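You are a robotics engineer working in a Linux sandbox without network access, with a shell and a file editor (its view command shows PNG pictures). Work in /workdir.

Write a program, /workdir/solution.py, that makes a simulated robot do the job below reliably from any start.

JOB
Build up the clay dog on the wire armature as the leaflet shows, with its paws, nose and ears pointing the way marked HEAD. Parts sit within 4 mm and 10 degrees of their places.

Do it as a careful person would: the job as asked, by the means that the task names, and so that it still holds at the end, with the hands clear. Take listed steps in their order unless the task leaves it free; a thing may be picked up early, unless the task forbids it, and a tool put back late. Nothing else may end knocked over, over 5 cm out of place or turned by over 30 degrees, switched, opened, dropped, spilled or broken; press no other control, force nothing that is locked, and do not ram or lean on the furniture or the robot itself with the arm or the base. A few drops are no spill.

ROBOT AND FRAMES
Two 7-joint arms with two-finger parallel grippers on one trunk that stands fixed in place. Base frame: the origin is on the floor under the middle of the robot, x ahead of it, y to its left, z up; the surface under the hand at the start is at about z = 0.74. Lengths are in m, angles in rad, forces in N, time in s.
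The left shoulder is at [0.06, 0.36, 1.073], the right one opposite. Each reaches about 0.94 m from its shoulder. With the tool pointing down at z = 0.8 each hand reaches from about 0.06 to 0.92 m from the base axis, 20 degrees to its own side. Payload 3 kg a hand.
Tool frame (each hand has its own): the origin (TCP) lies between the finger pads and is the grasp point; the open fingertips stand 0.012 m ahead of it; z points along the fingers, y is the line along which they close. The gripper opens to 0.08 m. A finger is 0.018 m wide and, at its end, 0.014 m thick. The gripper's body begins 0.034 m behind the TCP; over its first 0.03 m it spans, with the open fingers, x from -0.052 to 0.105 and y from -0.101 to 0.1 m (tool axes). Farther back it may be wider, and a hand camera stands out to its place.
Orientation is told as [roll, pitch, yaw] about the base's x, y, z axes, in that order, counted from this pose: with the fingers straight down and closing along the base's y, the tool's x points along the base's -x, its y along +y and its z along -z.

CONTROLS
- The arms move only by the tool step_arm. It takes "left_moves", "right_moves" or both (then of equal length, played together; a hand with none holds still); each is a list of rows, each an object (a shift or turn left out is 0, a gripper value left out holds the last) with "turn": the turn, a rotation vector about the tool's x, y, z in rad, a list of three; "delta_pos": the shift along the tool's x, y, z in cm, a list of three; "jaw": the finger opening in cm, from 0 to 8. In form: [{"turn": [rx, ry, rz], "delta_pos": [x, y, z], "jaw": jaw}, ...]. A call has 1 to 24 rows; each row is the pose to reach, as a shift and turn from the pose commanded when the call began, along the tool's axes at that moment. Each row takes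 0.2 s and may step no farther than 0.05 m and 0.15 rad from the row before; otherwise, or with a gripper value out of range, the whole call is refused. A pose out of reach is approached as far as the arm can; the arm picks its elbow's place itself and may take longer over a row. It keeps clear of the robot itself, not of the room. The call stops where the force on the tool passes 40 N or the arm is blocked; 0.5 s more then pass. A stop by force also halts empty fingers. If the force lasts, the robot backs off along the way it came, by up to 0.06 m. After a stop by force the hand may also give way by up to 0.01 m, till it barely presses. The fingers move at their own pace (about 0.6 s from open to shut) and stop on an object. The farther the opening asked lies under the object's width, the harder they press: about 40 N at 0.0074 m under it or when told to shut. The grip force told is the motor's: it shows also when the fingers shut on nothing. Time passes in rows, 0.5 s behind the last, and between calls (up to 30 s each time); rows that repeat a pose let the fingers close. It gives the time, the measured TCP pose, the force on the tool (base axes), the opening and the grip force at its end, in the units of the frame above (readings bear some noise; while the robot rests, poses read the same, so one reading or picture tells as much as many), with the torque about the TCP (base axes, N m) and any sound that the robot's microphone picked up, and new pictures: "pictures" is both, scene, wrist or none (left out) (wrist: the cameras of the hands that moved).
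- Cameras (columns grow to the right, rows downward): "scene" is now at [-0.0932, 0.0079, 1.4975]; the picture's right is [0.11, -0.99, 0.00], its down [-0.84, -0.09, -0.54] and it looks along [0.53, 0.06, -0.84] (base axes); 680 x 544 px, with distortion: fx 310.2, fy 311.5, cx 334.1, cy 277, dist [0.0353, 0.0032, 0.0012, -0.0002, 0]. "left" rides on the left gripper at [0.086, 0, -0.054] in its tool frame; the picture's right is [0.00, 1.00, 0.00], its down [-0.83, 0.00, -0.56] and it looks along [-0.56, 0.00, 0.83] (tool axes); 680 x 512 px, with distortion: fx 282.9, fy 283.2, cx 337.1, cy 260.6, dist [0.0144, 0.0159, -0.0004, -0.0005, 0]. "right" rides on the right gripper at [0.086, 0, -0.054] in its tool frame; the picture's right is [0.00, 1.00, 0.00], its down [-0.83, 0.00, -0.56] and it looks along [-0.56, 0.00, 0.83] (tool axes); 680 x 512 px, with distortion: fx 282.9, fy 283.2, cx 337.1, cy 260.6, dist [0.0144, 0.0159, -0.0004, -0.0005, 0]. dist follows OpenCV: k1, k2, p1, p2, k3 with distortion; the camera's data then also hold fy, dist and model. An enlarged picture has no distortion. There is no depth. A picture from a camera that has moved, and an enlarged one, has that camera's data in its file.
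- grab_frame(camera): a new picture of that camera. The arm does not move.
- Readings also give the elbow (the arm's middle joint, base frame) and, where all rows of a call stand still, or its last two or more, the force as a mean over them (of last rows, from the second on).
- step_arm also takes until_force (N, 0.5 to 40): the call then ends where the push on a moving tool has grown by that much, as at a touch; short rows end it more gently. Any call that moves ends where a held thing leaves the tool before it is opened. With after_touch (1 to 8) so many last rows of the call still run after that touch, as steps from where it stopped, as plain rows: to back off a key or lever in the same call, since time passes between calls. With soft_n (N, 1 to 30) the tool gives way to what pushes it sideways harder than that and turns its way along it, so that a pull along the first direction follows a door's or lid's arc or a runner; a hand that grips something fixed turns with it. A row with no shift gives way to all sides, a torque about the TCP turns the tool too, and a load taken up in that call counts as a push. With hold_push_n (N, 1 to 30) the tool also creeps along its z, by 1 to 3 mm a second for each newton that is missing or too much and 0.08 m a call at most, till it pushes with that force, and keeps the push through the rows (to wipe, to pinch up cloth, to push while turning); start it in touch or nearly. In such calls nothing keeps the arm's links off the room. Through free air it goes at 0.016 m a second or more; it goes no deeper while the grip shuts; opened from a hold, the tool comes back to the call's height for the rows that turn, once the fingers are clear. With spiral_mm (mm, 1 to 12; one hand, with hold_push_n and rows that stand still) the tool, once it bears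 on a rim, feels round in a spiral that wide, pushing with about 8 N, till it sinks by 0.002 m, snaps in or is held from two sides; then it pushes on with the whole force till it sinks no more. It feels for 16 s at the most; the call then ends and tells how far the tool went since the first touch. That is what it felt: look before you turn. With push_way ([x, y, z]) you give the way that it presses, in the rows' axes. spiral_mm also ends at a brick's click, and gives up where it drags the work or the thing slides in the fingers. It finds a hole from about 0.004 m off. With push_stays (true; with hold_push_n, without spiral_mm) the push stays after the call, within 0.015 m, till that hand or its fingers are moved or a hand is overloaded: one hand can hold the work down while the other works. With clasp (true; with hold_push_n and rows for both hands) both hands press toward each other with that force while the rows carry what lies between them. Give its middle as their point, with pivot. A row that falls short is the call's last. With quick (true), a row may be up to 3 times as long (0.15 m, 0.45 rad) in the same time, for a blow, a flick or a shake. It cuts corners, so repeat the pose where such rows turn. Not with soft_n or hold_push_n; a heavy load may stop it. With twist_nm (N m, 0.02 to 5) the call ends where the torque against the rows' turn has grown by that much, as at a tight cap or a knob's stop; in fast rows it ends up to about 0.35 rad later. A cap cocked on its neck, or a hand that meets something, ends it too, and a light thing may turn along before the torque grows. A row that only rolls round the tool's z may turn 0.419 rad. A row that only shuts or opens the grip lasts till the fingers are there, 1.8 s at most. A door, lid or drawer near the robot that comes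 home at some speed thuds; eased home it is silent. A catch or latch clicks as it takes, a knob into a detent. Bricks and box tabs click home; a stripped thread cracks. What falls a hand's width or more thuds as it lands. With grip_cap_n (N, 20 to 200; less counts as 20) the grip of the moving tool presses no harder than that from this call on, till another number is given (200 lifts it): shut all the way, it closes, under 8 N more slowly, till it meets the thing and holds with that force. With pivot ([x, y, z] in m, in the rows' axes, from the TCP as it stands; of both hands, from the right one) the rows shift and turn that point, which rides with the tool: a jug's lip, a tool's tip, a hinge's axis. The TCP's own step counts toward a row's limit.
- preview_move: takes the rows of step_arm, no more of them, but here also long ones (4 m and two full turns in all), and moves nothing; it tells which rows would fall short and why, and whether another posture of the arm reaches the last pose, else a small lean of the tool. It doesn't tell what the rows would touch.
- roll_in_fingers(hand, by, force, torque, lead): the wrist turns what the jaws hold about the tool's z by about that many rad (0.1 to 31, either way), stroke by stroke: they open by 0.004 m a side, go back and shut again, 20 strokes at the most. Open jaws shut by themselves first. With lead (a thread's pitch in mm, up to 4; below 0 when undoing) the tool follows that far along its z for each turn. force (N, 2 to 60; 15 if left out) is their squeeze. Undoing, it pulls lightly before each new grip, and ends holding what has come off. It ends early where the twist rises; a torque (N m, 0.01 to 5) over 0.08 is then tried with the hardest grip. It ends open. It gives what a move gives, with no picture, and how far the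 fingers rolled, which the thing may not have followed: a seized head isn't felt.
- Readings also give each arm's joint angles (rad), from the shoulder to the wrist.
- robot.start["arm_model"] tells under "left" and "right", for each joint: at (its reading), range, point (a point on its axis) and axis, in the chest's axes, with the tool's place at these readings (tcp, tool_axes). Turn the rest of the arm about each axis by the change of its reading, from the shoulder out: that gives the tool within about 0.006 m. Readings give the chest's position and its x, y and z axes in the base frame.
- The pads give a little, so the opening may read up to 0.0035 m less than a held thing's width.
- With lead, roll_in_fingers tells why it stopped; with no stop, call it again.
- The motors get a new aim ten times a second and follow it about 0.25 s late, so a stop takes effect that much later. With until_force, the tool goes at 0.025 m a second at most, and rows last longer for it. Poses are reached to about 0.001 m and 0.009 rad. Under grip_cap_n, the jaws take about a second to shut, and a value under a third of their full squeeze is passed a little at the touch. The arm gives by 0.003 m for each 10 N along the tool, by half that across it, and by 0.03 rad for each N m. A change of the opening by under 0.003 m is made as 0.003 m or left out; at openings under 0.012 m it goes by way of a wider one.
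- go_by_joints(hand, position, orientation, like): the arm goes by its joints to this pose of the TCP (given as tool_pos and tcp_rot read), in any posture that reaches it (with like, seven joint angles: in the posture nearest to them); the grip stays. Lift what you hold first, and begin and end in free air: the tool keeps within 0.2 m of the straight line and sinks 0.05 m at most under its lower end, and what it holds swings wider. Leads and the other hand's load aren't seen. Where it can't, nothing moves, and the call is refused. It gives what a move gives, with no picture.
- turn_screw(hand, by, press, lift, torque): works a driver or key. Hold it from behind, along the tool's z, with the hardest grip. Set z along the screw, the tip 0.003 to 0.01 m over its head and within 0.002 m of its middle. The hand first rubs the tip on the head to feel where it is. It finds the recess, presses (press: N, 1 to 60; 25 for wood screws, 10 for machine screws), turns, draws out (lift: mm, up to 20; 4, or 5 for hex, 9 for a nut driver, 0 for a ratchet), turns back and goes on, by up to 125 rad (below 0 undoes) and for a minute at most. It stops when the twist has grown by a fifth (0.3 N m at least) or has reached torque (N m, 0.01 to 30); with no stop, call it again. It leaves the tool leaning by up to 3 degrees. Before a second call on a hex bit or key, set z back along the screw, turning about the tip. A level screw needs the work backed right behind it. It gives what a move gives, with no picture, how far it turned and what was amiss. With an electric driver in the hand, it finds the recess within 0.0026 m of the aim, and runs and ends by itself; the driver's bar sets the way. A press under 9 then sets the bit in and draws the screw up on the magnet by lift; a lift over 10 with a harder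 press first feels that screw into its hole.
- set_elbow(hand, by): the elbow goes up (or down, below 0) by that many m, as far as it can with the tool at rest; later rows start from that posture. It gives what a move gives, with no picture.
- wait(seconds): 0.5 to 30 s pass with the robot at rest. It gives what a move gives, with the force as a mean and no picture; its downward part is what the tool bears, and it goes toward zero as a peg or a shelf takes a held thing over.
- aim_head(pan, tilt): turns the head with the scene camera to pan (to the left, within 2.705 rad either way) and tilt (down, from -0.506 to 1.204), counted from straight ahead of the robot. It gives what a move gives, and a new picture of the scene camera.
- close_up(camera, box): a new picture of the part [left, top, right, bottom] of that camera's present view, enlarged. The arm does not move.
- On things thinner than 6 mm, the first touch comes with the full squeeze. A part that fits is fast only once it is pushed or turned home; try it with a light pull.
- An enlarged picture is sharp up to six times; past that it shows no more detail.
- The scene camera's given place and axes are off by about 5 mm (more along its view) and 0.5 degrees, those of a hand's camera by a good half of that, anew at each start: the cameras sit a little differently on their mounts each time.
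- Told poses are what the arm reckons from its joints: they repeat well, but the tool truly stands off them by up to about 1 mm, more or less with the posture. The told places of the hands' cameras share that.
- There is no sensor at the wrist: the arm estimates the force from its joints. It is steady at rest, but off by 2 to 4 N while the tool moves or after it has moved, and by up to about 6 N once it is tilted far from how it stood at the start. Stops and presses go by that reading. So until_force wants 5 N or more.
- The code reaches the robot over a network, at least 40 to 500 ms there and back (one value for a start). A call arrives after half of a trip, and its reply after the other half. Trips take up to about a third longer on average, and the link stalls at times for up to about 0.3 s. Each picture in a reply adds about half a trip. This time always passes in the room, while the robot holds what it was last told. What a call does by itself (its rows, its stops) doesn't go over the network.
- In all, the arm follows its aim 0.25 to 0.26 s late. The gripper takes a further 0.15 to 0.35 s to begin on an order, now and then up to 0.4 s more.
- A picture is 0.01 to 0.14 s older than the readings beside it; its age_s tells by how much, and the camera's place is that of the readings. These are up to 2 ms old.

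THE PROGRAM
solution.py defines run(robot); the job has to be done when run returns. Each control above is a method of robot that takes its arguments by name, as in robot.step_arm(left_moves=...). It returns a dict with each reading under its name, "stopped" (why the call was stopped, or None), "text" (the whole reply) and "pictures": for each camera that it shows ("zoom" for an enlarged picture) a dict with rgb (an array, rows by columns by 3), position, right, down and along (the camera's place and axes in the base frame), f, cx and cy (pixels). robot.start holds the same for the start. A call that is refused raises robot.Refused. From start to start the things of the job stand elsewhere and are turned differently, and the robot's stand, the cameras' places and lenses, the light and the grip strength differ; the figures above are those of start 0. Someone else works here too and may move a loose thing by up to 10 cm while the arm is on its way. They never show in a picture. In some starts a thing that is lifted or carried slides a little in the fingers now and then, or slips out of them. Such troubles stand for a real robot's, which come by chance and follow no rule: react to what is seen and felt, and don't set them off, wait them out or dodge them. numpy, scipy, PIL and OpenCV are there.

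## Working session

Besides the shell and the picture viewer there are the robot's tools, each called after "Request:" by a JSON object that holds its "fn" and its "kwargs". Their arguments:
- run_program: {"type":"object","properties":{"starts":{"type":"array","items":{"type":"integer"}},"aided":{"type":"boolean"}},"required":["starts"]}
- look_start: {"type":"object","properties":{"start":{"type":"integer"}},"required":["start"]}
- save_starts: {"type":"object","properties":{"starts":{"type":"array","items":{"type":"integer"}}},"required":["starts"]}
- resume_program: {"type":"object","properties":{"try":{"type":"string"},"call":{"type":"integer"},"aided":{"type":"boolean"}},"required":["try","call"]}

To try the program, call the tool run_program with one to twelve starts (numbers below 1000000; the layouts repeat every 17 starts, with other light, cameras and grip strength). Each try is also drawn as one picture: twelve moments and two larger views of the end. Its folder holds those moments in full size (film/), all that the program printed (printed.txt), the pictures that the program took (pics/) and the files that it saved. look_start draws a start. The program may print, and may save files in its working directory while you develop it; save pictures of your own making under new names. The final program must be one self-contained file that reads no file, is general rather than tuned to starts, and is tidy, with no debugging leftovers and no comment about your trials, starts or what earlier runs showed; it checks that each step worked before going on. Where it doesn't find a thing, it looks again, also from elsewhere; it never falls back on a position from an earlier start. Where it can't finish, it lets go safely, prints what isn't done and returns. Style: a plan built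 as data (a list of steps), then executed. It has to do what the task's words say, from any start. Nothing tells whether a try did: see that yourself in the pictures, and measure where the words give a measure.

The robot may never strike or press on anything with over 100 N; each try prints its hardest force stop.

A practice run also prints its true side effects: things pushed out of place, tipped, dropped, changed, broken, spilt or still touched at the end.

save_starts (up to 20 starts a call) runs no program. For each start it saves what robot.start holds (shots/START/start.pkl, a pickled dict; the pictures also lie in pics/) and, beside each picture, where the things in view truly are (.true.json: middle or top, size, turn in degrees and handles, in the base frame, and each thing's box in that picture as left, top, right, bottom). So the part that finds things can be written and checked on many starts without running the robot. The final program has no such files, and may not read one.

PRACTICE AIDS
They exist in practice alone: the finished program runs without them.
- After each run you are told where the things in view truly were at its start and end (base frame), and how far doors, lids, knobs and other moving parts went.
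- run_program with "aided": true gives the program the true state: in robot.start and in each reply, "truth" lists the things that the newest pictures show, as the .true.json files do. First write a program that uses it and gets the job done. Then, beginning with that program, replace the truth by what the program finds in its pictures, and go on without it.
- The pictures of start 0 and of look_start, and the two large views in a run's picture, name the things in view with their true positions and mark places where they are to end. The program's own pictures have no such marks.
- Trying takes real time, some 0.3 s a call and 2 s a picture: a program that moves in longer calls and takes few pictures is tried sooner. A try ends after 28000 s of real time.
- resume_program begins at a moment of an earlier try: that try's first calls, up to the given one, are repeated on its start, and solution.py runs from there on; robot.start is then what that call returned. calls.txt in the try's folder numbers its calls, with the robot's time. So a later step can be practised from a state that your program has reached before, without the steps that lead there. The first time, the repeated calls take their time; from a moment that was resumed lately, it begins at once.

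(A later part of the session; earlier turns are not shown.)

```bash
cd /workdir; ls; ls dev runs v | head -100; cat solution.py; wc -l dev/*.py
```

```text
dev
dev.txt
pics
runs
shots
solution.py
start0
v
dev:
__pycache__
ba.py
ba2.py
lib.py
scan.py
t1.py
t2.py
t3.py
t4.py
t5.py
vis.py

runs:
002_start0
003_start0
004_start0
005_start6
006_start6
008_start2
008_start6
009_start1
009_start23
009_start40
009_start6
010_start1
010_start23
010_start40

v:
a.png
b.png
sc0.png
sc1.png
import sys; sys.path.insert(0,'/workdir/dev')
from scan import *
def run(robot):
    f=robot.start['pictures']['scene']['f']
    jobs={285.3:['thighA','thighB','ribcageA','ribcageB','rumpB'],265.5:['headA','headB','back stripA','breastB','tailC'],300.5:['earC','tailC']}
    scan(robot,jobs[f])
   18 dev/ba.py
   45 dev/ba2.py
  162 dev/lib.py
  115 dev/scan.py
   25 dev/t1.py
   15 dev/t2.py
    4 dev/t3.py
   15 dev/t4.py
   16 dev/t5.py
  110 dev/vis.py
  525 total
```

```bash
cd /workdir; cat dev/lib.py
```

```text
import numpy as np, json, pickle, time
from scipy.spatial.transform import Rotation as Rot
R0=np.diag([-1.,1,-1])
def T(R=None,p=None):
    M=np.eye(4)
    if R is not None: M[:3,:3]=R
    if p is not None: M[:3,3]=p
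    return M
def inv(M): return T(M[:3,:3].T,-M[:3,:3].T@M[:3,3])
def rv(v): return Rot.from_rotvec(v).as_matrix()
def Rz(a): return rv([0,0,a])
def Ry(a): return rv([0,a,0])
def Rx(a): return rv([a,0,0])
def logR(R): return Rot.from_matrix(R).as_rotvec()
def tool(r,h): return T(Rot.from_euler('xyz',r[h+'_tcp_rot']).as_matrix()@R0,r[h+'_tool_pos'])
def rpy(R): return Rot.from_matrix(R@R0).as_euler('xyz')
def camT(p): 
    R=np.stack([p['right'],p['down'],p['along']],1); u,_,v=np.linalg.svd(R)
    return T(u@v,p['position'])
a_=np.arctan2(0.5622,0.8271)
MOUNT=T(np.array([[0,1,0],[-np.cos(a_),0,-np.sin(a_)],[-np.sin(a_),0,np.cos(a_)]]).T,[0.0865,0,-0.054])
def proj(p,X):
    d=np.array(X)-p['position']
    x,y,z=d@p['right'],d@p['down'],d@p['along']
    return p['cx']+p['f']*x/z,p['cy']+p['f']*y/z,z
class Bot:
    def __init__(s,robot):
        s.rb=robot; s.r=robot.start; s.log=[]; s.intr={c:p for c,p in robot.start.get('pictures',{}).items()}
        s.t0=time.time()
    def pose(s,h): return tool(s.r,h)
    def upd(s,r):
        s.r=r
        if r.get('stopped'): print('STOP',r['stopped'][11:75])
        return r
    def rows(s,h,goals,jaw=None,step=0.04,ang=0.13,hold=0):
        A=s.pose(h); B=A; out=[]
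        for G in goals:
            w=logR(B[:3,:3].T@G[:3,:3]); d=G[:3,3]-B[:3,3]
            n=max(1,int(np.ceil(max(np.linalg.norm(d)/step,np.linalg.norm(w)/ang))))
            for i in range(1,n+1):
                out.append(T(B[:3,:3]@rv(w*i/n),B[:3,3]+d*i/n))
            B=G
        return out+[B]*hold
    def move(s,h,*goals,jaw=None,step=0.04,ang=0.13,hold=0,**kw):
        P=s.rows(h,goals,jaw,step,ang,hold)
        while P:
            A=inv(s.pose(h)); rows=[]
            for M in P[:24]:
                D=A@M; row={'turn':logR(D[:3,:3]).tolist(),'delta_pos':(D[:3,3]*100).tolist()}
                if jaw is not None: row['jaw']=jaw*100
                rows.append(row)
            P=P[24:]
            r=s.upd(s.rb.step_arm(**{h+'_moves':rows},**kw))
            if r['stopped']: break
        return r
    def jaw(s,h,w,**kw):
        return s.upd(s.rb.step_arm(**{h+'_moves':[{'jaw':w*100}]},**kw))
    def go(s,h,G,**kw):
        return s.upd(s.rb.go_by_joints(hand=h,position=G[:3,3].tolist(),orientation=rpy(G[:3,:3]).tolist(),**kw))
    def rec(s,p,cam,tag):
        q=dict(p); q['cam']=cam; q['tag']=tag; q['reading']={k:v for k,v in s.r.items() if k.startswith('left') or k.startswith('right')}
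        s.log.append(q); return q
    def grab(s,cam,tag=''):
        r=s.rb.grab_frame(camera=cam); s.truth=r.get('truth')
        return s.rec(r['pictures'][cam],cam,tag)
    def box(s,cam,b,tag=''):
        r=s.rb.close_up(camera=cam,box=[int(v) for v in b]); s.truth=r.get('truth')
        return s.rec(r['pictures']['zoom'],cam,tag)
    def zoom(s,cam,X,half,tag=''):
        C=s.pose(cam)@MOUNT; x,y,z=(inv(C)@np.append(X,1))[:3]
        u,v=337+283*x/z,260+283*y/z
        h=min(max(half*283/z*np.linalg.norm([x,y,z])/z,43),250); w=h*4/3
        l=int(np.clip(u-w,0,680-2*w)); t=int(np.clip(v-h,0,512-2*h))
        return s.box(cam,[l,t,l+2*w,t+2*h],tag)
    def save(s,name):
        import cv2
        for q in s.log:
            if 'rgb' in q: q['png']=cv2.imencode('.png',q.pop('rgb'))[1]
        pickle.dump(s.log,open(name,'wb')); print('real time',time.time()-s.t0)
def view(X,dist,az,el,tilt=None):
    """tool pose whose camera looks at X along azimuth az, el below the horizon; tilt = forward tilt of the tool"""
    d=np.array([np.cos(el)*np.cos(az),np.cos(el)*np.sin(az),-np.sin(el)])
    if tilt is None: tilt=np.pi/2-a_-el
    R=Rz(az)@Ry(-tilt)@R0
    return T(R,np.array(X)-dist*d-R@MOUNT[:3,3])
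def down(p,yaw=0,tilt=0): return T(Rz(yaw)@Ry(-tilt)@R0,p)
def load(name):
    import cv2
    L=pickle.load(open(name,'rb'))
    for q in L: q['rgb']=cv2.imdecode(q.pop('png'),1)
    return L
def sheet(ims,name,cols=3,scale=1,flip=True,labels=None):
    import cv2
    ims=[cv2.resize(i[::-1,::-1] if flip else i,(int(680*scale),int(512*scale)),interpolation=cv2.INTER_AREA) for i in ims]
    for k,i in enumerate(ims): cv2.putText(i,str(labels[k]) if labels else str(k),(4,16),0,0.5,(255,255,0),1)
    while len(ims)%cols: ims.append(ims[0]*0)
    cv2.imwrite(name,np.vstack([np.hstack(ims[i:i+cols]) for i in range(0,len(ims),cols)])[:,:,::-1])

def skew(a):
    K=np.zeros(a.shape[:-1]+(3,3)); K[...,0,1]=-a[...,2];K[...,0,2]=a[...,1];K[...,1,2]=-a[...,0]
    return K-np.swapaxes(K,-1,-2)
class Kin:
    def __init__(s,start,h):
        m=start['arm_model'][h]; C=np.array(start['chest axes']).T; c=np.array(start['chest position'])
        s.at=np.array(m['at']); s.lo,s.hi=np.array(m['range']).T
        s.pt=np.array(m['point'])@C.T+c; ax=np.array(m['axis'])@C.T; s.ax=ax/np.linalg.norm(ax,axis=1)[:,None]
        u,_,v=np.linalg.svd(C@np.array(m['tool_axes']).T); s.T0=T(u@v,C@np.array(m['tcp'])+c)
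        s.K=skew(s.ax); s.KK=s.K@s.K
        s.rest=np.array([0,0,0,2.2,0,1.0,-0.8]); s.w=np.array([.3,.1,1,.05,1,.3,.1])
    def fk(s,q):
        q=np.atleast_2d(q); n=len(q); d=q-s.at
        E=np.eye(3)+np.sin(d)[...,None,None]*s.K+(1-np.cos(d))[...,None,None]*s.KK
        R=np.tile(np.eye(3),(n,1,1)); p=np.zeros((n,3)); P=[];A=[]
        for i in range(7):
            P.append(R@s.pt[i]+p); A.append(R@s.ax[i])
            R=R@E[:,i]; p=P[-1]-R@s.pt[i]
        M=np.tile(np.eye(4),(n,1,1)); M[:,:3,:3]=R@s.T0[:3,:3]; M[:,:3,3]=R@s.T0[:3,3]+p
        return M,np.stack(P,1),np.stack(A,1)
    def cost(s,q):
        edge=np.minimum(q-s.lo,s.hi-q)
        return (s.w*(q-s.rest)**2).sum(-1)+(20*np.maximum(0.45-edge,0)**2).sum(-1)+20*np.maximum(0.5-q[...,5],0)**2
    def ik(s,G,q,iters=60,pull=0.25):
        q=np.array(np.broadcast_to(q,(len(G),7)))
        for it in range(iters):
            M,P,A=s.fk(q)
            e=np.hstack([G[:,:3,3]-M[:,:3,3],0.3*Rot.from_matrix(G[:,:3,:3]@M[:,:3,:3].transpose(0,2,1)).as_rotvec()])
            J=np.concatenate([np.cross(A,M[:,None,:3,3]-P),0.3*A],2).transpose(0,2,1)
            g=s.w*(q-s.rest)+20*(np.maximum(q-s.hi+0.45,0)-np.maximum(s.lo+0.45-q,0)); g[:,5]-=20*np.maximum(0.5-q[:,5],0)
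            g=-np.clip(g*pull*(it<iters-8),-0.15,0.15)
            dq=g+(J.transpose(0,2,1)@np.linalg.solve(J@J.transpose(0,2,1)+2e-4*np.eye(6),e[...,None]-J@g[...,None]))[...,0]
            dq*=np.minimum(1,0.4/(np.abs(dq).max(1,keepdims=True)+1e-9))
            q=np.clip(q+dq,s.lo+0.06,s.hi-0.06)
        return q,np.linalg.norm(e,axis=1)<1e-3
    def solve(s,G):
        G=np.array(G).reshape(-1,4,4); n=len(G)
        seeds=np.array([s.rest+[0,0,0,0,0,0,d] for d in (-1.8,0,1.8)])
        q,ok=s.ik(np.repeat(G,3,0),np.tile(seeds,(n,1)))
        c=np.where(ok,s.cost(q),np.inf).reshape(n,3); k=c.argmin(1)
        return q.reshape(n,3,7)[np.arange(n),k],c.min(1)
def goto(b,h,G,settle=True):
    if not hasattr(b,'kin'): b.kin={k:Kin(b.rb.start,k) for k in ('left','right')}
    q,c=b.kin[h].solve(G)
    if not np.isfinite(c[0]): return None
    try: r=b.go(h,G,like=q[0].tolist())
    except b.rb.Refused as e: return None
    dq=np.array(r[h+'_joint angles'])-q[0]
    if np.abs(dq).max()>0.4: print('posture differs',np.round(dq,2))
    if settle: r=b.upd(b.rb.wait(seconds=0.5))
    return r
def hand_boxes(w):
    B=[((-0.021,-0.102,-0.125),(0.021,0.102,-0.033)),((-0.052,-0.016,-0.078),(-0.03,0.016,-0.042)),((0.068,-0.014,-0.081),(0.106,0.014,-0.046)),((0.02,-0.006,-0.095),(0.08,0.006,-0.066))]
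    for s in (1,-1):
        for x,a,b,z0,z1 in ((0.009,0,0.015,-0.008,0.012),(0.0105,0.004,0.027,-0.034,-0.008)):
            y=sorted([s*(w/2+a),s*(w/2+b)]); B.append(((-x,y[0],z0),(x,y[1],z1)))
    return np.array(B)
def clearance(G,w,P):
    Q=(P-G[:3,3])@G[:3,:3]; B=hand_boxes(w)
    return np.linalg.norm(np.maximum(np.maximum(B[:,None,0]-Q,Q-B[:,None,1]),0),axis=2).min()
def truth_cloud(t):
    g=np.stack(np.meshgrid(*[np.linspace(-.5,.5,7)]*3),-1).reshape(-1,3)*t['size']
    return g@Rz(np.radians(t['yaw'])).T+t['centre']
def truth_frame(t): return T(Rz(np.radians(t['yaw']+180)),np.array(t['centre'])-[0,0,t['size'][2]/2])
```

```bash
cd /workdir; cat dev/vis.py; cat dev/scan.py
```

```text
from lib import *
import cv2
np.set_printoptions(precision=2,suppress=True,linewidth=200)
def E(x): return T(rv(x[:3]),x[3:])
def app(M,P): return P@M[:3,:3].T+M[:3,3]
def unit(v): return v/(np.linalg.norm(v,axis=-1,keepdims=True)+1e-12)
class Pic:
    def __init__(s,q,k=1.6):
        s.q=q; s.cam=q['cam']; s.told=camT(q); s.C=s.told; s.f=q['f']; s.c=np.array([q['cx'],q['cy']])
        rgb=q['rgb']
        if 'dist' in q:
            K=np.array([[q['f'],0,q['cx']],[0,q['fy'],q['cy']],[0,0,1]]); K2=K.copy(); K2[1,1]=q['f']
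            rgb=cv2.undistort(rgb,K,np.array(q['dist'],float),None,K2)
        s.c=s.c-0.5
        s.rgb=rgb; f=cv2.GaussianBlur(rgb.astype(np.float32),(0,0),0.8)
        s.F=f[...,0]-k*f[...,2]; s.G=f.max(2); s.h,s.w=s.F.shape
    def proj(s,P):
        X=(P-s.C[:3,3])@s.C[:3,:3]
        return s.c+s.f*X[...,:2]/X[...,2:],X[...,2]
    def inside(s,uv,m=3): return (uv[...,0]>m)&(uv[...,0]<s.w-1-m)&(uv[...,1]>m)&(uv[...,1]<s.h-1-m)
    def sample(s,img,uv):
        uv=uv.astype(np.float32)
        return cv2.remap(img,uv[...,0],uv[...,1],cv2.INTER_LINEAR,borderMode=cv2.BORDER_REPLICATE)
    def plane(s,uv,n):
        """normal, in the camera's axes, of the plane of sight through the picture line (uv, n)"""
        return unit(np.c_[n,-(n*(uv-s.c)).sum(1)/s.f])
def peak(score,t):
    i=np.clip(score.argmax(1),1,len(t)-2); k=np.arange(len(i)); a,b,c=score[k,i-1],score[k,i],score[k,i+1]
    d=np.clip(0.5*(a-c)/np.minimum(a-2*b+c,-1e-6),-1,1)
    return t[i]+d*(t[1]-t[0]),b*((b>=a)&(b>=c))
from scipy.ndimage import gaussian_filter1d,uniform_filter1d
def line_points(p,A,B,n):
    P=A+(B-A)*np.linspace(0,1,n)[:,None]
    uv,z=p.proj(P); d=unit(p.proj(P+1e-3*(B-A))[0]-uv)
    return P,uv,np.c_[d[:,1],-d[:,0]],z
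DIM=dict(xf=0.055,xh=-0.068,y=0.0145,bx0=-0.125,bx1=0.125,by=0.055,h=0.139)
def wires(D): return np.array([[D['xf'],D['y'],0],[D['xf'],-D['y'],0],[D['xh'],D['y'],0],[D['xh'],-D['y'],0]])
def corners(D): return np.array([[D['bx1'],D['by'],0],[D['bx0'],D['by'],0],[D['bx0'],-D['by'],0],[D['bx1'],-D['by'],0]])
def armature_edges(p,M,reach,D=DIM,use_wires=True):
    out=[]; K=app(M,corners(D)); t=np.arange(-reach-0.003,reach+0.0031,0.0002)
    for i in range(4):
        A,B=K[i],K[(i+1)%4]
        if np.cross(B-A,p.C[:3,3]-A)[2]<0: continue
        P,uv,n,z=line_points(p,A+0.03*(B-A),B-0.03*(B-A),30)
        n*=np.sign((n*(uv-p.proj(M[:3,3])[0])).sum(1))[:,None]
        step=n*(p.f/z)[:,None]; S=uv[:,None]+t[:,None]*step[:,None]
        g=-gaussian_filter1d(p.sample(p.F,S),2,order=1,axis=1)[:,15:-15]
        d,v=peak(g,t[15:-15]); ok=(v>2)&p.inside(S[:,0])&p.inside(S[:,-1])
        if ok.any(): out.append((P[ok],p.plane(uv+d[:,None]*step,n)[ok],np.full(ok.sum(),0.5),np.full(ok.sum(),4+i)))
    if use_wires:
        W=app(M,np.vstack([wires(D),[[0.002,0,0]]])); up=M[:3,2]; c=p.C[:3,3]
        for i in range(4):
            P,uv,n,z=line_points(p,W[i]+0.005*up,W[i]+(D['h']-0.004)*up,40)
            step=n*(p.f/z)[:,None]; S=uv[:,None]+t[:,None]*step[:,None]
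            g=p.sample(p.G,S); b=uniform_filter1d(gaussian_filter1d(g,2,axis=1),5,axis=1)
            lo=np.minimum(b[:,:-30],b[:,30:]); sc=uniform_filter1d((lo-b[:,15:-15])/(lo+10),9,axis=1)
            d,v=peak(sc,t[15:-15]); ok=(v>0.35)&p.inside(S[:,0])&p.inside(S[:,-1])
            i0=np.round((d-t[0])/0.0002).astype(int); idx=i0[:,None]+np.arange(-15,16); w=np.take_along_axis(g,idx.clip(0,len(t)-1),1)
            lvl=np.minimum(w[:,0],w[:,-1])[:,None]; lo_=w.min(1)[:,None]; dark=np.clip((lvl*0.8+0.2*lo_-w)/(0.6*(lvl-lo_)+1e-3),0,1)
            d=(dark*t[idx.clip(0,len(t)-1)]).sum(1)/(dark.sum(1)+1e-9)
            for j in range(5):
                if j!=i:
                    N=unit(np.cross(W[j]-c,up)); ok&=np.abs((P-c)@N)>(0.006 if j<4 else 0.018)
            if ok.any(): out.append((P[ok],p.plane(uv+d[:,None]*step,n)[ok],np.ones(ok.sum()),np.full(ok.sum(),i)))
    if not out: return np.zeros((0,3)),np.zeros((0,3)),np.zeros(0),np.zeros(0,int)
    return [np.concatenate(x) for x in zip(*out)]
def fit_armature(pics,M,mounts,D=DIM,free_dims=False,sig_view=0.0004,sched=((0.010,0),(0.006,0),(0.004,1),(0.002,1),(0.002,1)),sig_m=(0.005,0.003)):
    cams=sorted(mounts); nd=6 if free_dims else 0; n=4+6*len(cams)+3*len(pics)+nd; D=dict(D)
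    off=np.zeros((len(pics),3)); mounts={k:v.copy() for k,v in mounts.items()}
    def place():
        for p,o in zip(pics,off): p.C=T(None,o)@p.told@E(mounts[p.cam])
    for reach,uw in sched:
        place(); meas=[armature_edges(p,M,reach,D,uw) for p in pics]; loc=[app(inv(M),m[0]) for m in meas]
        for it in range(4):
            place(); Js=[];rs=[];ws=[]
            for k,(p,(P,Nc,w,tag)) in enumerate(zip(pics,meas)):
                X=app(M,loc[k]); N=Nc@p.C[:3,:3].T; Xc=(X-p.C[:3,3])@p.C[:3,:3]; J=np.zeros((len(X),n))
                J[:,:3]=N; J[:,3]=np.cross(X-M[:3,3],N)[:,2]; c=4+6*cams.index(p.cam)
                J[:,c:c+3]=-np.cross(Xc,Nc); J[:,c+3:c+6]=-Nc; c=4+6*len(cams)+3*k; J[:,c:c+3]=-N
                if nd and uw:
                    Nl=N@M[:3,:3]; sy=np.sign(loc[k][:,1])
                    J[:,-6]=Nl[:,0]*np.where(tag<2,1,-1)*(tag<4); J[:,-5]=Nl[:,1]*sy*(tag<2); J[:,-4]=Nl[:,1]*sy*((tag==2)|(tag==3))
                    J[:,-3]=Nl[:,0]*(tag==5); J[:,-2]=Nl[:,0]*(tag==7); J[:,-1]=Nl[:,1]*sy*((tag==4)|(tag==6))
                Js.append(J); rs.append((Xc*Nc).sum(1)); ws.append(w)
            J,r,w=np.vstack(Js),np.concatenate(rs),np.concatenate(ws)
            sc=max(reach/(2+3*it),0.0002); w=w/(1+(r/sc)**2)/0.0004**2
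            pr=np.r_[np.zeros(4),np.tile(np.repeat(sig_m,3),len(cams))**-2.,np.full(off.size,sig_view**-2),np.ones(nd)]
            cur=np.r_[np.zeros(4),np.concatenate([mounts[c] for c in cams]),off.ravel(),np.zeros(nd)]
            H=(J.T*w)@J+np.diag(pr+1); x=-np.linalg.solve(H,J.T@(w*r)+pr*cur)
            M=T(Rz(x[3])@M[:3,:3],M[:3,3]+x[:3]); off+=x[4+6*len(cams):n-nd].reshape(-1,3)
            for i,c in enumerate(cams): mounts[c]+=x[4+6*i:10+6*i]
            if nd and uw:
                dd=x[-6:]; D['xf']+=dd[0];D['xh']-=dd[0];D['y']+=(dd[1]+dd[2])/2;D['bx0']+=dd[3];D['bx1']+=dd[4];D['by']+=dd[5]; break
    place()
    return M,mounts,dict(off=off,D=D,r=r,sd=np.sqrt(np.diag(np.linalg.inv(H))),n=len(r),meas=meas)
def find_board(p,z=0.759):
    xs,ys=np.arange(0.2,0.85,0.003),np.arange(-0.5,0.5,0.003)
    P=np.stack(np.meshgrid(xs,ys,indexing='ij')+(np.full((len(xs),len(ys)),z),),-1)
    m=(p.sample(p.F,p.proj(P)[0])>3).astype(np.float32); best=(-9,)
    g=np.stack(np.meshgrid(*[np.arange(-55,56)*0.003]*2,indexing='ij'),-1)
    for a in np.radians(np.arange(0,180,3)):
        l=np.abs(g@Rz(a)[:2,:2]); d=np.maximum(l[...,0]-0.125,l[...,1]-0.06)
        k=(d<0)/(d<0).sum()-0.5*((d>0)&(d<0.015))/((d>0)&(d<0.015)).sum()
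        s=cv2.filter2D(m,-1,k.astype(np.float32),borderType=cv2.BORDER_CONSTANT); i=np.unravel_index(s.argmax(),s.shape)
        if s[i]>best[0]: best=(s[i],T(Rz(a),P[i]+[0,0,0.009]))
    return best
def tint(q):
    p=Pic(q); g=np.stack(np.meshgrid(np.arange(.3,.75,.01),np.arange(-.55,.55,.01),[0.74]),-1).reshape(-1,3); uv=p.proj(g)[0]; uv=uv[p.inside(uv)]
    px=cv2.blur(p.rgb.astype(np.float32),(3,3))[uv[:,1].astype(int),uv[:,0].astype(int)]; gr=px[:,1]/(px[:,0]+px[:,2]+1); tab=np.median(px[gr>np.percentile(gr,70)],0)
    return float(tab[0]/tab[2])
from vis import *
D=np.radians
# grip point in the part frame (bbox-centred in x, y; z from its foot), closing yaw, opening
GR={'A':{'front paw':(-.004,.046,90,.04),'hind paw':(-.004,.048,90,.04),'upper foreleg':(0,.043,90,.045),'thigh':(0,.045,90,.045),'breast':(0,.046,90,.075),'rump':(0,.042,90,.075),
 'ribcage':(0,.042,90,.072),'back strip':(.012,.014,90,.05),'neck':(.002,.040,90,.055),'tail':(.002,.032,90,.04),'head':(-.016,.022,90,.06),'ear':(0,.016,90,.04)},
 'B':{'front paw':(-.004,.046,0,.04),'hind paw':(-.006,.048,0,.05),'upper foreleg':(0,.043,0,.05),'thigh':(0,.045,0,.062),'breast':(0,.046,0,.08),'rump':(0,.042,0,.078),
 'ribcage':(-.016,.046,90,.072),'back strip':(-.014,.014,90,.05),'neck':(.004,.042,0,.06),'tail':(.002,.030,0,.045),'head':(.010,.016,90,.05),'ear':(0,.016,0,.04)}}
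GR['C']={'ear':(0,.032,90,.03),'tail':(-.005,.058,90,.035)}
def calib(b,park):
    sc=b.grab('scene','scene'); M=find_board(Pic(sc,2*tint(sc)))[1]; A=M[:3,3]+[0,0,0.05]; P=[]; b.k={}
    for h,sg in (('left',1),('right',-1)):
        for az,el,d in ((-30,65,.3),(-60,35,.3),(-115,65,.32),(-165,72,.32),(25,55,.3)):
            if goto(b,h,view(A,d,D(az*sg),D(el))) is None: continue
            if h not in b.k: b.k[h]=2*tint(b.grab(h,'cal'))
            P.append(Pic(b.zoom(h,A,0.105,'arm'),b.k[h]))
        goto(b,h,park[h])
    b.M,b.mounts,o=fit_armature(P,M,{'left':np.zeros(6),'right':np.zeros(6)},sched=((0.02,0),(0.01,0),(0.005,0),(0.003,1),(0.002,1),(0.002,1)))
    print('armature',b.M[:3,3]*1e3,np.degrees(logR(b.M[:3,:3])[2]),{k:v*1e3 for k,v in b.mounts.items()},np.median(abs(o['r']))*1e3,o['off'].std()*1e3)
    b.log.append(dict(tag='calib',M=b.M,mounts=b.mounts,k=b.k,rgb=np.zeros((2,2,3),np.uint8)))
def scan(robot,names):
    b=Bot(robot); tr=robot.start['truth']; b.kin={k:Kin(robot.start,k) for k in ('left','right')}
    park={'left':down([0.3,0.6,1.12],0),'right':down([0.3,-0.6,1.12],0)}
    for h in park: goto(b,h,park[h])
    calib(b,park)
    for nm in names:
        nm,mode=nm[:-1],nm[-1]; x,z,cy,op=GR[mode][nm]; best=None
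        for t in tr:
            if t['name']!='clay '+nm or t['tilt']>1: continue
            others=np.vstack([truth_cloud(u) for u in tr if u is not t]); F=truth_frame(t)
            for h in park:
                for fl in (0,180):
                    G=down((F@[x,0,z,1])[:3],D(t['yaw']+cy+90+fl)); q,c=b.kin[h].solve([G,T(None,[0,0,.2])@G])
                    cl=clearance(G,op,others); s=c.max()+(100 if cl<0.003 else 0)-min(cl,.02)*100+(50 if G[0,3]>0.64 else 0)
                    if best is None or s<best[0]: best=(s,t,h,G,cl)
        s,t,h,G,cl=best; print(nm,h,round(s,1),round(cl,4))
        if s>90: continue
        o='left' if h=='right' else 'right'; sg=1 if h=='left' else -1; c=np.array(t['centre']); half=max(t['size'])*0.62
        meta=dict(name=nm,truth=t,mode=mode)
        n=0
        for az,el in [(a,e) for e,A in ((50,(-135,-90,-45,0,45,90,135,180)),(80,(-90,0,90,180))) for a in A]:
            if mode=='B': az+=22; el-=12
            V=view(c,0.26,D(az),D(el),tilt=D(np.clip(56-el,-15,8)))
            if V[2,3]<0.925: V=view(c,0.26+(0.925-V[2,3])/np.sin(D(el)),D(az),D(el),tilt=D(np.clip(56-el,-15,8)))
            cam=(V@MOUNT)[:3,3]
            if max(V[0,3],cam[0])>0.64 or b.kin[h].solve(V)[1][0]>6: continue
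            if goto(b,h,V) is None: continue
            b.zoom(h,c,half,dict(meta,kind='table'))
        if mode=='C':
            goto(b,h,park[h])
            cloud=np.vstack([truth_cloud(u) for u in tr]+[app(b.M,np.stack(np.meshgrid(np.linspace(-.125,.125,20),np.linspace(-.055,.055,8),np.linspace(0,.14,10)),-1).reshape(-1,3))])
            for hh in (o,h):
                for el,d in ((22,0.2),(40,0.17)):
                    for az in range(-180,180,30):
                        V=view(c,d,D(az+el),D(el),tilt=D(np.clip(45-el,-15,15)))
                        if V[0,3]>0.64 or b.kin[hh].solve([V,T(None,[0,0,.15])@V])[1].max()>5 or clearance(V,0.08,cloud)<0.012: continue
                        if goto(b,hh,T(None,[0,0,.15])@V,False) is None: continue
                        b.move(hh,V,hold=2); b.zoom(hh,c,half,dict(meta,kind='table')); b.move(hh,T(None,[0,0,.15])@V)
                goto(b,hh,park[hh])
                if hh==o: pass
        goto(b,h,T(None,[0,0,.17])@G)
        b.move(h,T(None,[0,0,.05])@G,jaw=op); b.move(h,G,step=0.015,hold=1,until_force=10)
        r=b.jaw(h,0,grip_cap_n=20); r=b.upd(robot.wait(seconds=1)); w=r[h+'_grip_width']; print('  grip',w,r[h+'_grip_force'])
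        Gm=b.pose(h); rel=inv(Gm)@truth_frame(t)
        b.move(h,T(None,[0,0,.02])@G,T(None,[0,0,.2])@G,step=0.02)
        if b.r[h+'_grip_width']<0.002 or b.r['stopped']:
            print('lost'); b.jaw(h,0.08); b.move(h,T(None,[0,0,.2])@G); goto(b,h,park[h]); continue
        S=np.array([0.43,0,1.14]); cen=(rel@[0,0,t['size'][2]/2,1])[:3]
        for el,stp in ((-4,20),(-42,36)):
            first=True
            q,_=b.kin[h].solve(down(S,0)); q=q[0]; y0=q[6]
            for q7 in np.arange(-3.5,1.95,D(stp)):
                q[6]=q7; H=b.kin[h].fk(q)[0][0]
                b.go(h,H,like=q.tolist())
                if first: goto(b,o,view(S-[0,0,cen[2]],0.235,D(90*sg),D(el))); first=False
                b.upd(robot.wait(seconds=0.5))
                b.zoom(o,(b.pose(h)@np.append(cen,1))[:3],half,dict(meta,kind='hand',hand=h,rel=rel,el=el))
        goto(b,o,park[o]); print('  grip after',b.r[h+'_grip_width'])
        goto(b,h,T(None,[0,0,.2])@G); b.move(h,T(None,[0,0,.02])@G); b.move(h,T(None,[0,0,.0005])@G,step=0.01,until_force=6,hold=1)
        b.jaw(h,op); b.move(h,T(None,[0,0,.2])@G); goto(b,h,park[h])
    b.save('exp.pkl')
def near(tr,name,c):
    L=[t for t in tr if t['name']==name]
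    return min(L,key=lambda t:np.linalg.norm(np.array(t['centre'])[:2]-c[:2])) if L else None
def pickplan(b,tr,nm,mode):
    x,z,cy,op=GR[mode][nm]; best=(999,None,None,None,None)
    for t in tr:
        if t['name']!='clay '+nm or t['tilt']>1: continue
        others=np.vstack([truth_cloud(u) for u in tr if u is not t]); F=truth_frame(t)
        for h in b.kin:
            for fl in (0,180):
                G=down((F@[x,0,z,1])[:3],D(t['yaw']+cy+90+fl)); q,c=b.kin[h].solve([G,T(None,[0,0,.2])@G])
                cl=clearance(G,op,others); s=c.max()+(100 if cl<0.003 else 0)-min(cl,.02)*100+(50 if G[0,3]>0.64 else 0)
                if s<best[0]: best=(s,t,h,G,op)
    return best
def griptest(robot,names,cap):
    b=Bot(robot); b.kin={k:Kin(robot.start,k) for k in ('left','right')}
    park={'left':down([0.3,0.6,1.12],0),'right':down([0.3,-0.6,1.12],0)}
    for h in park: goto(b,h,park[h])
    for nm in names:
        b.grab('scene'); tr=b.truth
        s,t,h,G,op=pickplan(b,tr,nm[:-1],nm[-1])
        if s>40: continue
        c0=np.array(t['centre'])
        def rep(tag):
            u=near(b.r.get('truth') or [],t['name'],c0); f=b.r[h+'_wrist_force']
            return f" |{tag} dz={1e3*(b.pose(h)[2,3]-G[2,3]):.0f} w={b.r[h+'_grip_width']*1e3:.1f} g={b.r[h+'_grip_force']:.0f} fz={f[2]} "+(f"{np.round((u['centre']-c0)*1e3).astype(int).tolist()} y{u['yaw']-t['yaw']:.0f} t{u['tilt']}" if u else 'none')
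        goto(b,h,T(None,[0,0,.17])@G); b.move(h,T(None,[0,0,.05])@G,jaw=op,pictures='wrist'); line=f'{nm} {h} '+rep('pre')
        r=b.move(h,G,step=0.015,hold=1,until_force=10); line+=rep('dn')
        b.jaw(h,0,grip_cap_n=cap); b.upd(robot.wait(seconds=1)); line+=rep('grip'); ok=True
        for dz in (0.02,0.07,0.14):
            r=b.move(h,T(None,[0,0,dz])@G,step=0.02); line+=rep('up')
            if r['stopped'] or r[h+'_grip_width']<0.003: ok=False; break
        if ok:
            b.move(h,T(None,[0,0,.02])@G); b.move(h,T(None,[0,0,.0005])@G,step=0.01,until_force=6,hold=1)
        b.jaw(h,op); b.move(h,T(None,[0,0,.2])@G); line+=rep('end'); print(line); goto(b,h,park[h])
```

View /workdir/start0/pics/000_scene.png

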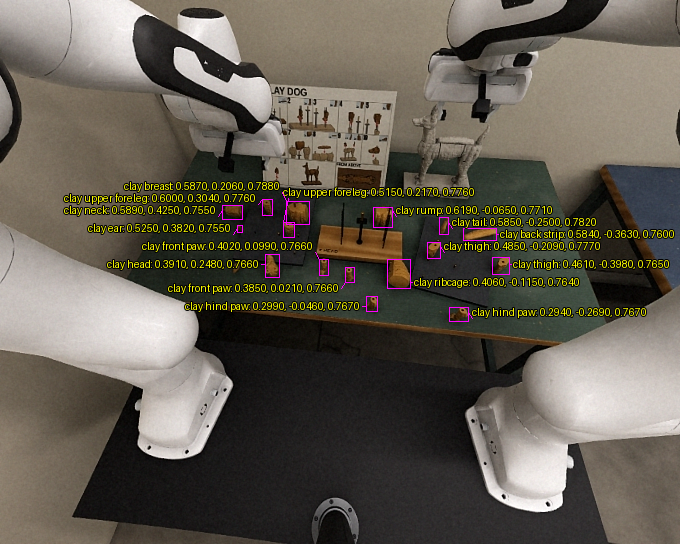

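```bash
cd /workdir; ls -la runs/*/ | head -150; ls runs/002_start0/pics runs/003_start0/pics runs/004_start0/pics | head -80; cat dev.txt | head
```

```text
runs/002_start0/:
total 820
drwxr-xr-x  4 agent agent   4096 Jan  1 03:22 .
drwxr-xr-x 16 agent agent   4096 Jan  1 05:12 ..
-rw-r--r--  1 agent agent    169 Jan  1  1970 calls.txt
drwxr-xr-x  2 agent agent   4096 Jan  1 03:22 film
-rw-r--r--  1 agent agent 808260 Jan  1  1970 film.png
drwxr-xr-x  2 agent agent   4096 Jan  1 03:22 pics
-rw-r--r--  1 agent agent   1124 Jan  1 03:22 printed.txt
-rw-r--r--  1 agent agent    831 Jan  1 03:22 solution.py

runs/003_start0/:
total 820
drwxr-xr-x  4 agent agent   4096 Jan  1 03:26 .
drwxr-xr-x 16 agent agent   4096 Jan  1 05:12 ..
-rw-r--r--  1 agent agent    150 Jan  1  1970 calls.txt
drwxr-xr-x  2 agent agent   4096 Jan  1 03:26 film
-rw-r--r--  1 agent agent 814902 Jan  1  1970 film.png
drwxr-xr-x  2 agent agent   4096 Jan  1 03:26 pics
-rw-r--r--  1 agent agent      0 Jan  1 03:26 printed.txt
-rw-r--r--  1 agent agent    947 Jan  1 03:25 solution.py

runs/004_start0/:
total 4972
drwxr-xr-x  4 agent agent    4096 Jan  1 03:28 .
drwxr-xr-x 16 agent agent    4096 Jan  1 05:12 ..
-rw-r--r--  1 agent agent     441 Jan  1  1970 calls.txt
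-rw-r--r--  1 agent agent 4073544 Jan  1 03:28 exp.pkl
drwxr-xr-x  2 agent agent    4096 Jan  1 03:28 film
-rw-r--r--  1 agent agent  984630 Jan  1  1970 film.png
drwxr-xr-x  2 agent agent    4096 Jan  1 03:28 pics
-rw-r--r--  1 agent agent     321 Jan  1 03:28 printed.txt
-rw-r--r--  1 agent agent     766 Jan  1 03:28 solution.py

runs/005_start6/:
total 36108
drwxr-xr-x  4 agent agent     4096 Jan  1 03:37 .
drwxr-xr-x 16 agent agent     4096 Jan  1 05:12 ..
-rw-r--r--  1 agent agent     3349 Jan  1  1970 calls.txt
-rw-r--r--  1 agent agent 35731449 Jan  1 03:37 exp.pkl
drwxr-xr-x  2 agent agent     4096 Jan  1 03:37 film
-rw-r--r--  1 agent agent  1210955 Jan  1  1970 film.png
drwxr-xr-x  2 agent agent     4096 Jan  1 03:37 pics
-rw-r--r--  1 agent agent      803 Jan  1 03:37 printed.txt
-rw-r--r--  1 agent agent     1026 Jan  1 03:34 solution.py

runs/006_start6/:
total 29076
drwxr-xr-x  4 agent agent     4096 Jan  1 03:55 .
drwxr-xr-x 16 agent agent     4096 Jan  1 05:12 ..
-rw-r--r--  1 agent agent     4869 Jan  1  1970 calls.txt
-rw-r--r--  1 agent agent 28511542 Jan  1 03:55 exp.pkl
drwxr-xr-x  2 agent agent     4096 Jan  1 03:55 film
-rw-r--r--  1 agent agent  1225813 Jan  1  1970 film.png
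drwxr-xr-x  2 agent agent     4096 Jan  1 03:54 pics
-rw-r--r--  1 agent agent      312 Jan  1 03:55 printed.txt
-rw-r--r--  1 agent agent      130 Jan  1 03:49 solution.py

runs/008_start2/:
total 159748
drwxr-xr-x  4 agent agent      4096 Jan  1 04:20 .
drwxr-xr-x 16 agent agent      4096 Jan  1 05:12 ..
-rw-r--r--  1 agent agent     28822 Jan  1  1970 calls.txt
-rw-r--r--  1 agent agent 162242308 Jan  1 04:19 exp.pkl
drwxr-xr-x  2 agent agent      4096 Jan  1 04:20 film
-rw-r--r--  1 agent agent   1245584 Jan  1  1970 film.png
drwxr-xr-x  2 agent agent     28672 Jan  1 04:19 pics
-rw-r--r--  1 agent agent      3373 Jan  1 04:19 printed.txt
-rw-r--r--  1 agent agent       475 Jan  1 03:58 solution.py

runs/008_start6/:
total 165252
drwxr-xr-x  4 agent agent      4096 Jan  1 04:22 .
drwxr-xr-x 16 agent agent      4096 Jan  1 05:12 ..
-rw-r--r--  1 agent agent     31641 Jan  1  1970 calls.txt
-rw-r--r--  1 agent agent 167898182 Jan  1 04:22 exp.pkl
drwxr-xr-x  2 agent agent      4096 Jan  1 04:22 film
-rw-r--r--  1 agent agent   1225206 Jan  1  1970 film.png
drwxr-xr-x  2 agent agent     32768 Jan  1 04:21 pics
-rw-r--r--  1 agent agent      2502 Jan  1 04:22 printed.txt
-rw-r--r--  1 agent agent       475 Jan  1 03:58 solution.py

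runs/009_start1/:
total 1176
drwxr-xr-x  4 agent agent    4096 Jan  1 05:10 .
drwxr-xr-x 16 agent agent    4096 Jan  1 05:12 ..
-rw-r--r--  1 agent agent    3211 Jan  1  1970 calls.txt
drwxr-xr-x  2 agent agent    4096 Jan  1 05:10 film
-rw-r--r--  1 agent agent 1173755 Jan  1  1970 film.png
drwxr-xr-x  2 agent agent    4096 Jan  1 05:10 pics
-rw-r--r--  1 agent agent    4043 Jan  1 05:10 printed.txt
-rw-r--r--  1 agent agent     316 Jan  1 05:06 solution.py

runs/009_start23/:
total 1136
drwxr-xr-x  4 agent agent    4096 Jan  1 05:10 .
drwxr-xr-x 16 agent agent    4096 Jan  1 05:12 ..
-rw-r--r--  1 agent agent    3273 Jan  1  1970 calls.txt
drwxr-xr-x  2 agent agent    4096 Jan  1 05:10 film
-rw-r--r--  1 agent agent 1131293 Jan  1  1970 film.png
drwxr-xr-x  2 agent agent    4096 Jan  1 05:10 pics
-rw-r--r--  1 agent agent    3618 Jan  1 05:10 printed.txt
-rw-r--r--  1 agent agent     316 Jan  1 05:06 solution.py

runs/009_start40/:
total 1152
drwxr-xr-x  4 agent agent    4096 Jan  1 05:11 .
drwxr-xr-x 16 agent agent    4096 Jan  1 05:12 ..
-rw-r--r--  1 agent agent    3279 Jan  1  1970 calls.txt
drwxr-xr-x  2 agent agent    4096 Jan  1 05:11 film
-rw-r--r--  1 agent agent 1149820 Jan  1  1970 film.png
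drwxr-xr-x  2 agent agent    4096 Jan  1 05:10 pics
-rw-r--r--  1 agent agent    3432 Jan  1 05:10 printed.txt
-rw-r--r--  1 agent agent     316 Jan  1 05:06 solution.py

runs/009_start6/:
total 1184
drwxr-xr-x  4 agent agent    4096 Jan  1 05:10 .
drwxr-xr-x 16 agent agent    4096 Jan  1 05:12 ..
-rw-r--r--  1 agent agent    3148 Jan  1  1970 calls.txt
drwxr-xr-x  2 agent agent    4096 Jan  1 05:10 film
-rw-r--r--  1 agent agent 1181716 Jan  1  1970 film.png
drwxr-xr-x  2 agent agent    4096 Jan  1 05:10 pics
-rw-r--r--  1 agent agent    3766 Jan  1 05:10 printed.txt
-rw-r--r--  1 agent agent     316 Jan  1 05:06 solution.py

runs/010_start1/:
total 48588
drwxr-xr-x  4 agent agent     4096 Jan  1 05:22 .
drwxr-xr-x 16 agent agent     4096 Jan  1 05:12 ..
-rw-r--r--  1 agent agent     9748 Jan  1  1970 calls.txt
-rw-r--r--  1 agent agent 48508772 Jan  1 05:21 exp.pkl
drwxr-xr-x  2 agent agent     4096 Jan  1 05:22 film
-rw-r--r--  1 agent agent  1197552 Jan  1  1970 film.png
drwxr-xr-x  2 agent agent    12288 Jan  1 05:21 pics
-rw-r--r--  1 agent agent      429 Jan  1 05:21 printed.txt
-rw-r--r--  1 agent agent      295 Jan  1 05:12 solution.py

runs/010_start23/:
total 56668
drwxr-xr-x  4 agent agent     4096 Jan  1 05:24 .
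drwxr-xr-x 16 agent agent     4096 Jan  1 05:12 ..
-rw-r--r--  1 agent agent    10979 Jan  1  1970 calls.txt
-rw-r--r--  1 agent agent 56830490 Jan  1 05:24 exp.pkl
drwxr-xr-x  2 agent agent     4096 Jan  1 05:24 film
-rw-r--r--  1 agent agent  1149584 Jan  1  1970 film.png
drwxr-xr-x  2 agent agent    12288 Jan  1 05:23 pics
-rw-r--r--  1 agent agent      608 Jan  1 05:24 printed.txt
-rw-r--r--  1 agent agent      295 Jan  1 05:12 solution.py

runs/002_start0/pics:
000_left.json
000_left.png
000_right.json
000_right.png
000_scene.json
000_scene.png
003_scene.json
003_scene.png
004_zoom.json
004_zoom.png
005_zoom.json
005_zoom.png
006_zoom.json
006_zoom.png
008_left.json
008_left.png
009_zoom.json
009_zoom.png

runs/003_start0/pics:
000_left.json
000_left.png
000_right.json
000_right.png
000_scene.json
000_scene.png
005_left.json
005_left.png
006_zoom.json
006_zoom.png
007_zoom.json
007_zoom.png
008_zoom.json
008_zoom.png
009_zoom.json
009_zoom.png

runs/004_start0/pics:
000_left.json
000_left.png
000_right.json
000_right.png
000_scene.json
000_scene.png
005_zoom.json
005_zoom.png
007_zoom.json
007_zoom.png
010_zoom.json
010_zoom.png
012_zoom.json
012_zoom.png
017_zoom.json
017_zoom.png
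020_zoom.json
020_zoom.png
023_zoom.json
023_zoom.png
025_zoom.json
025_zoom.png
027_zoom.json
027_zoom.png
030_zoom.json
030_zoom.png
```

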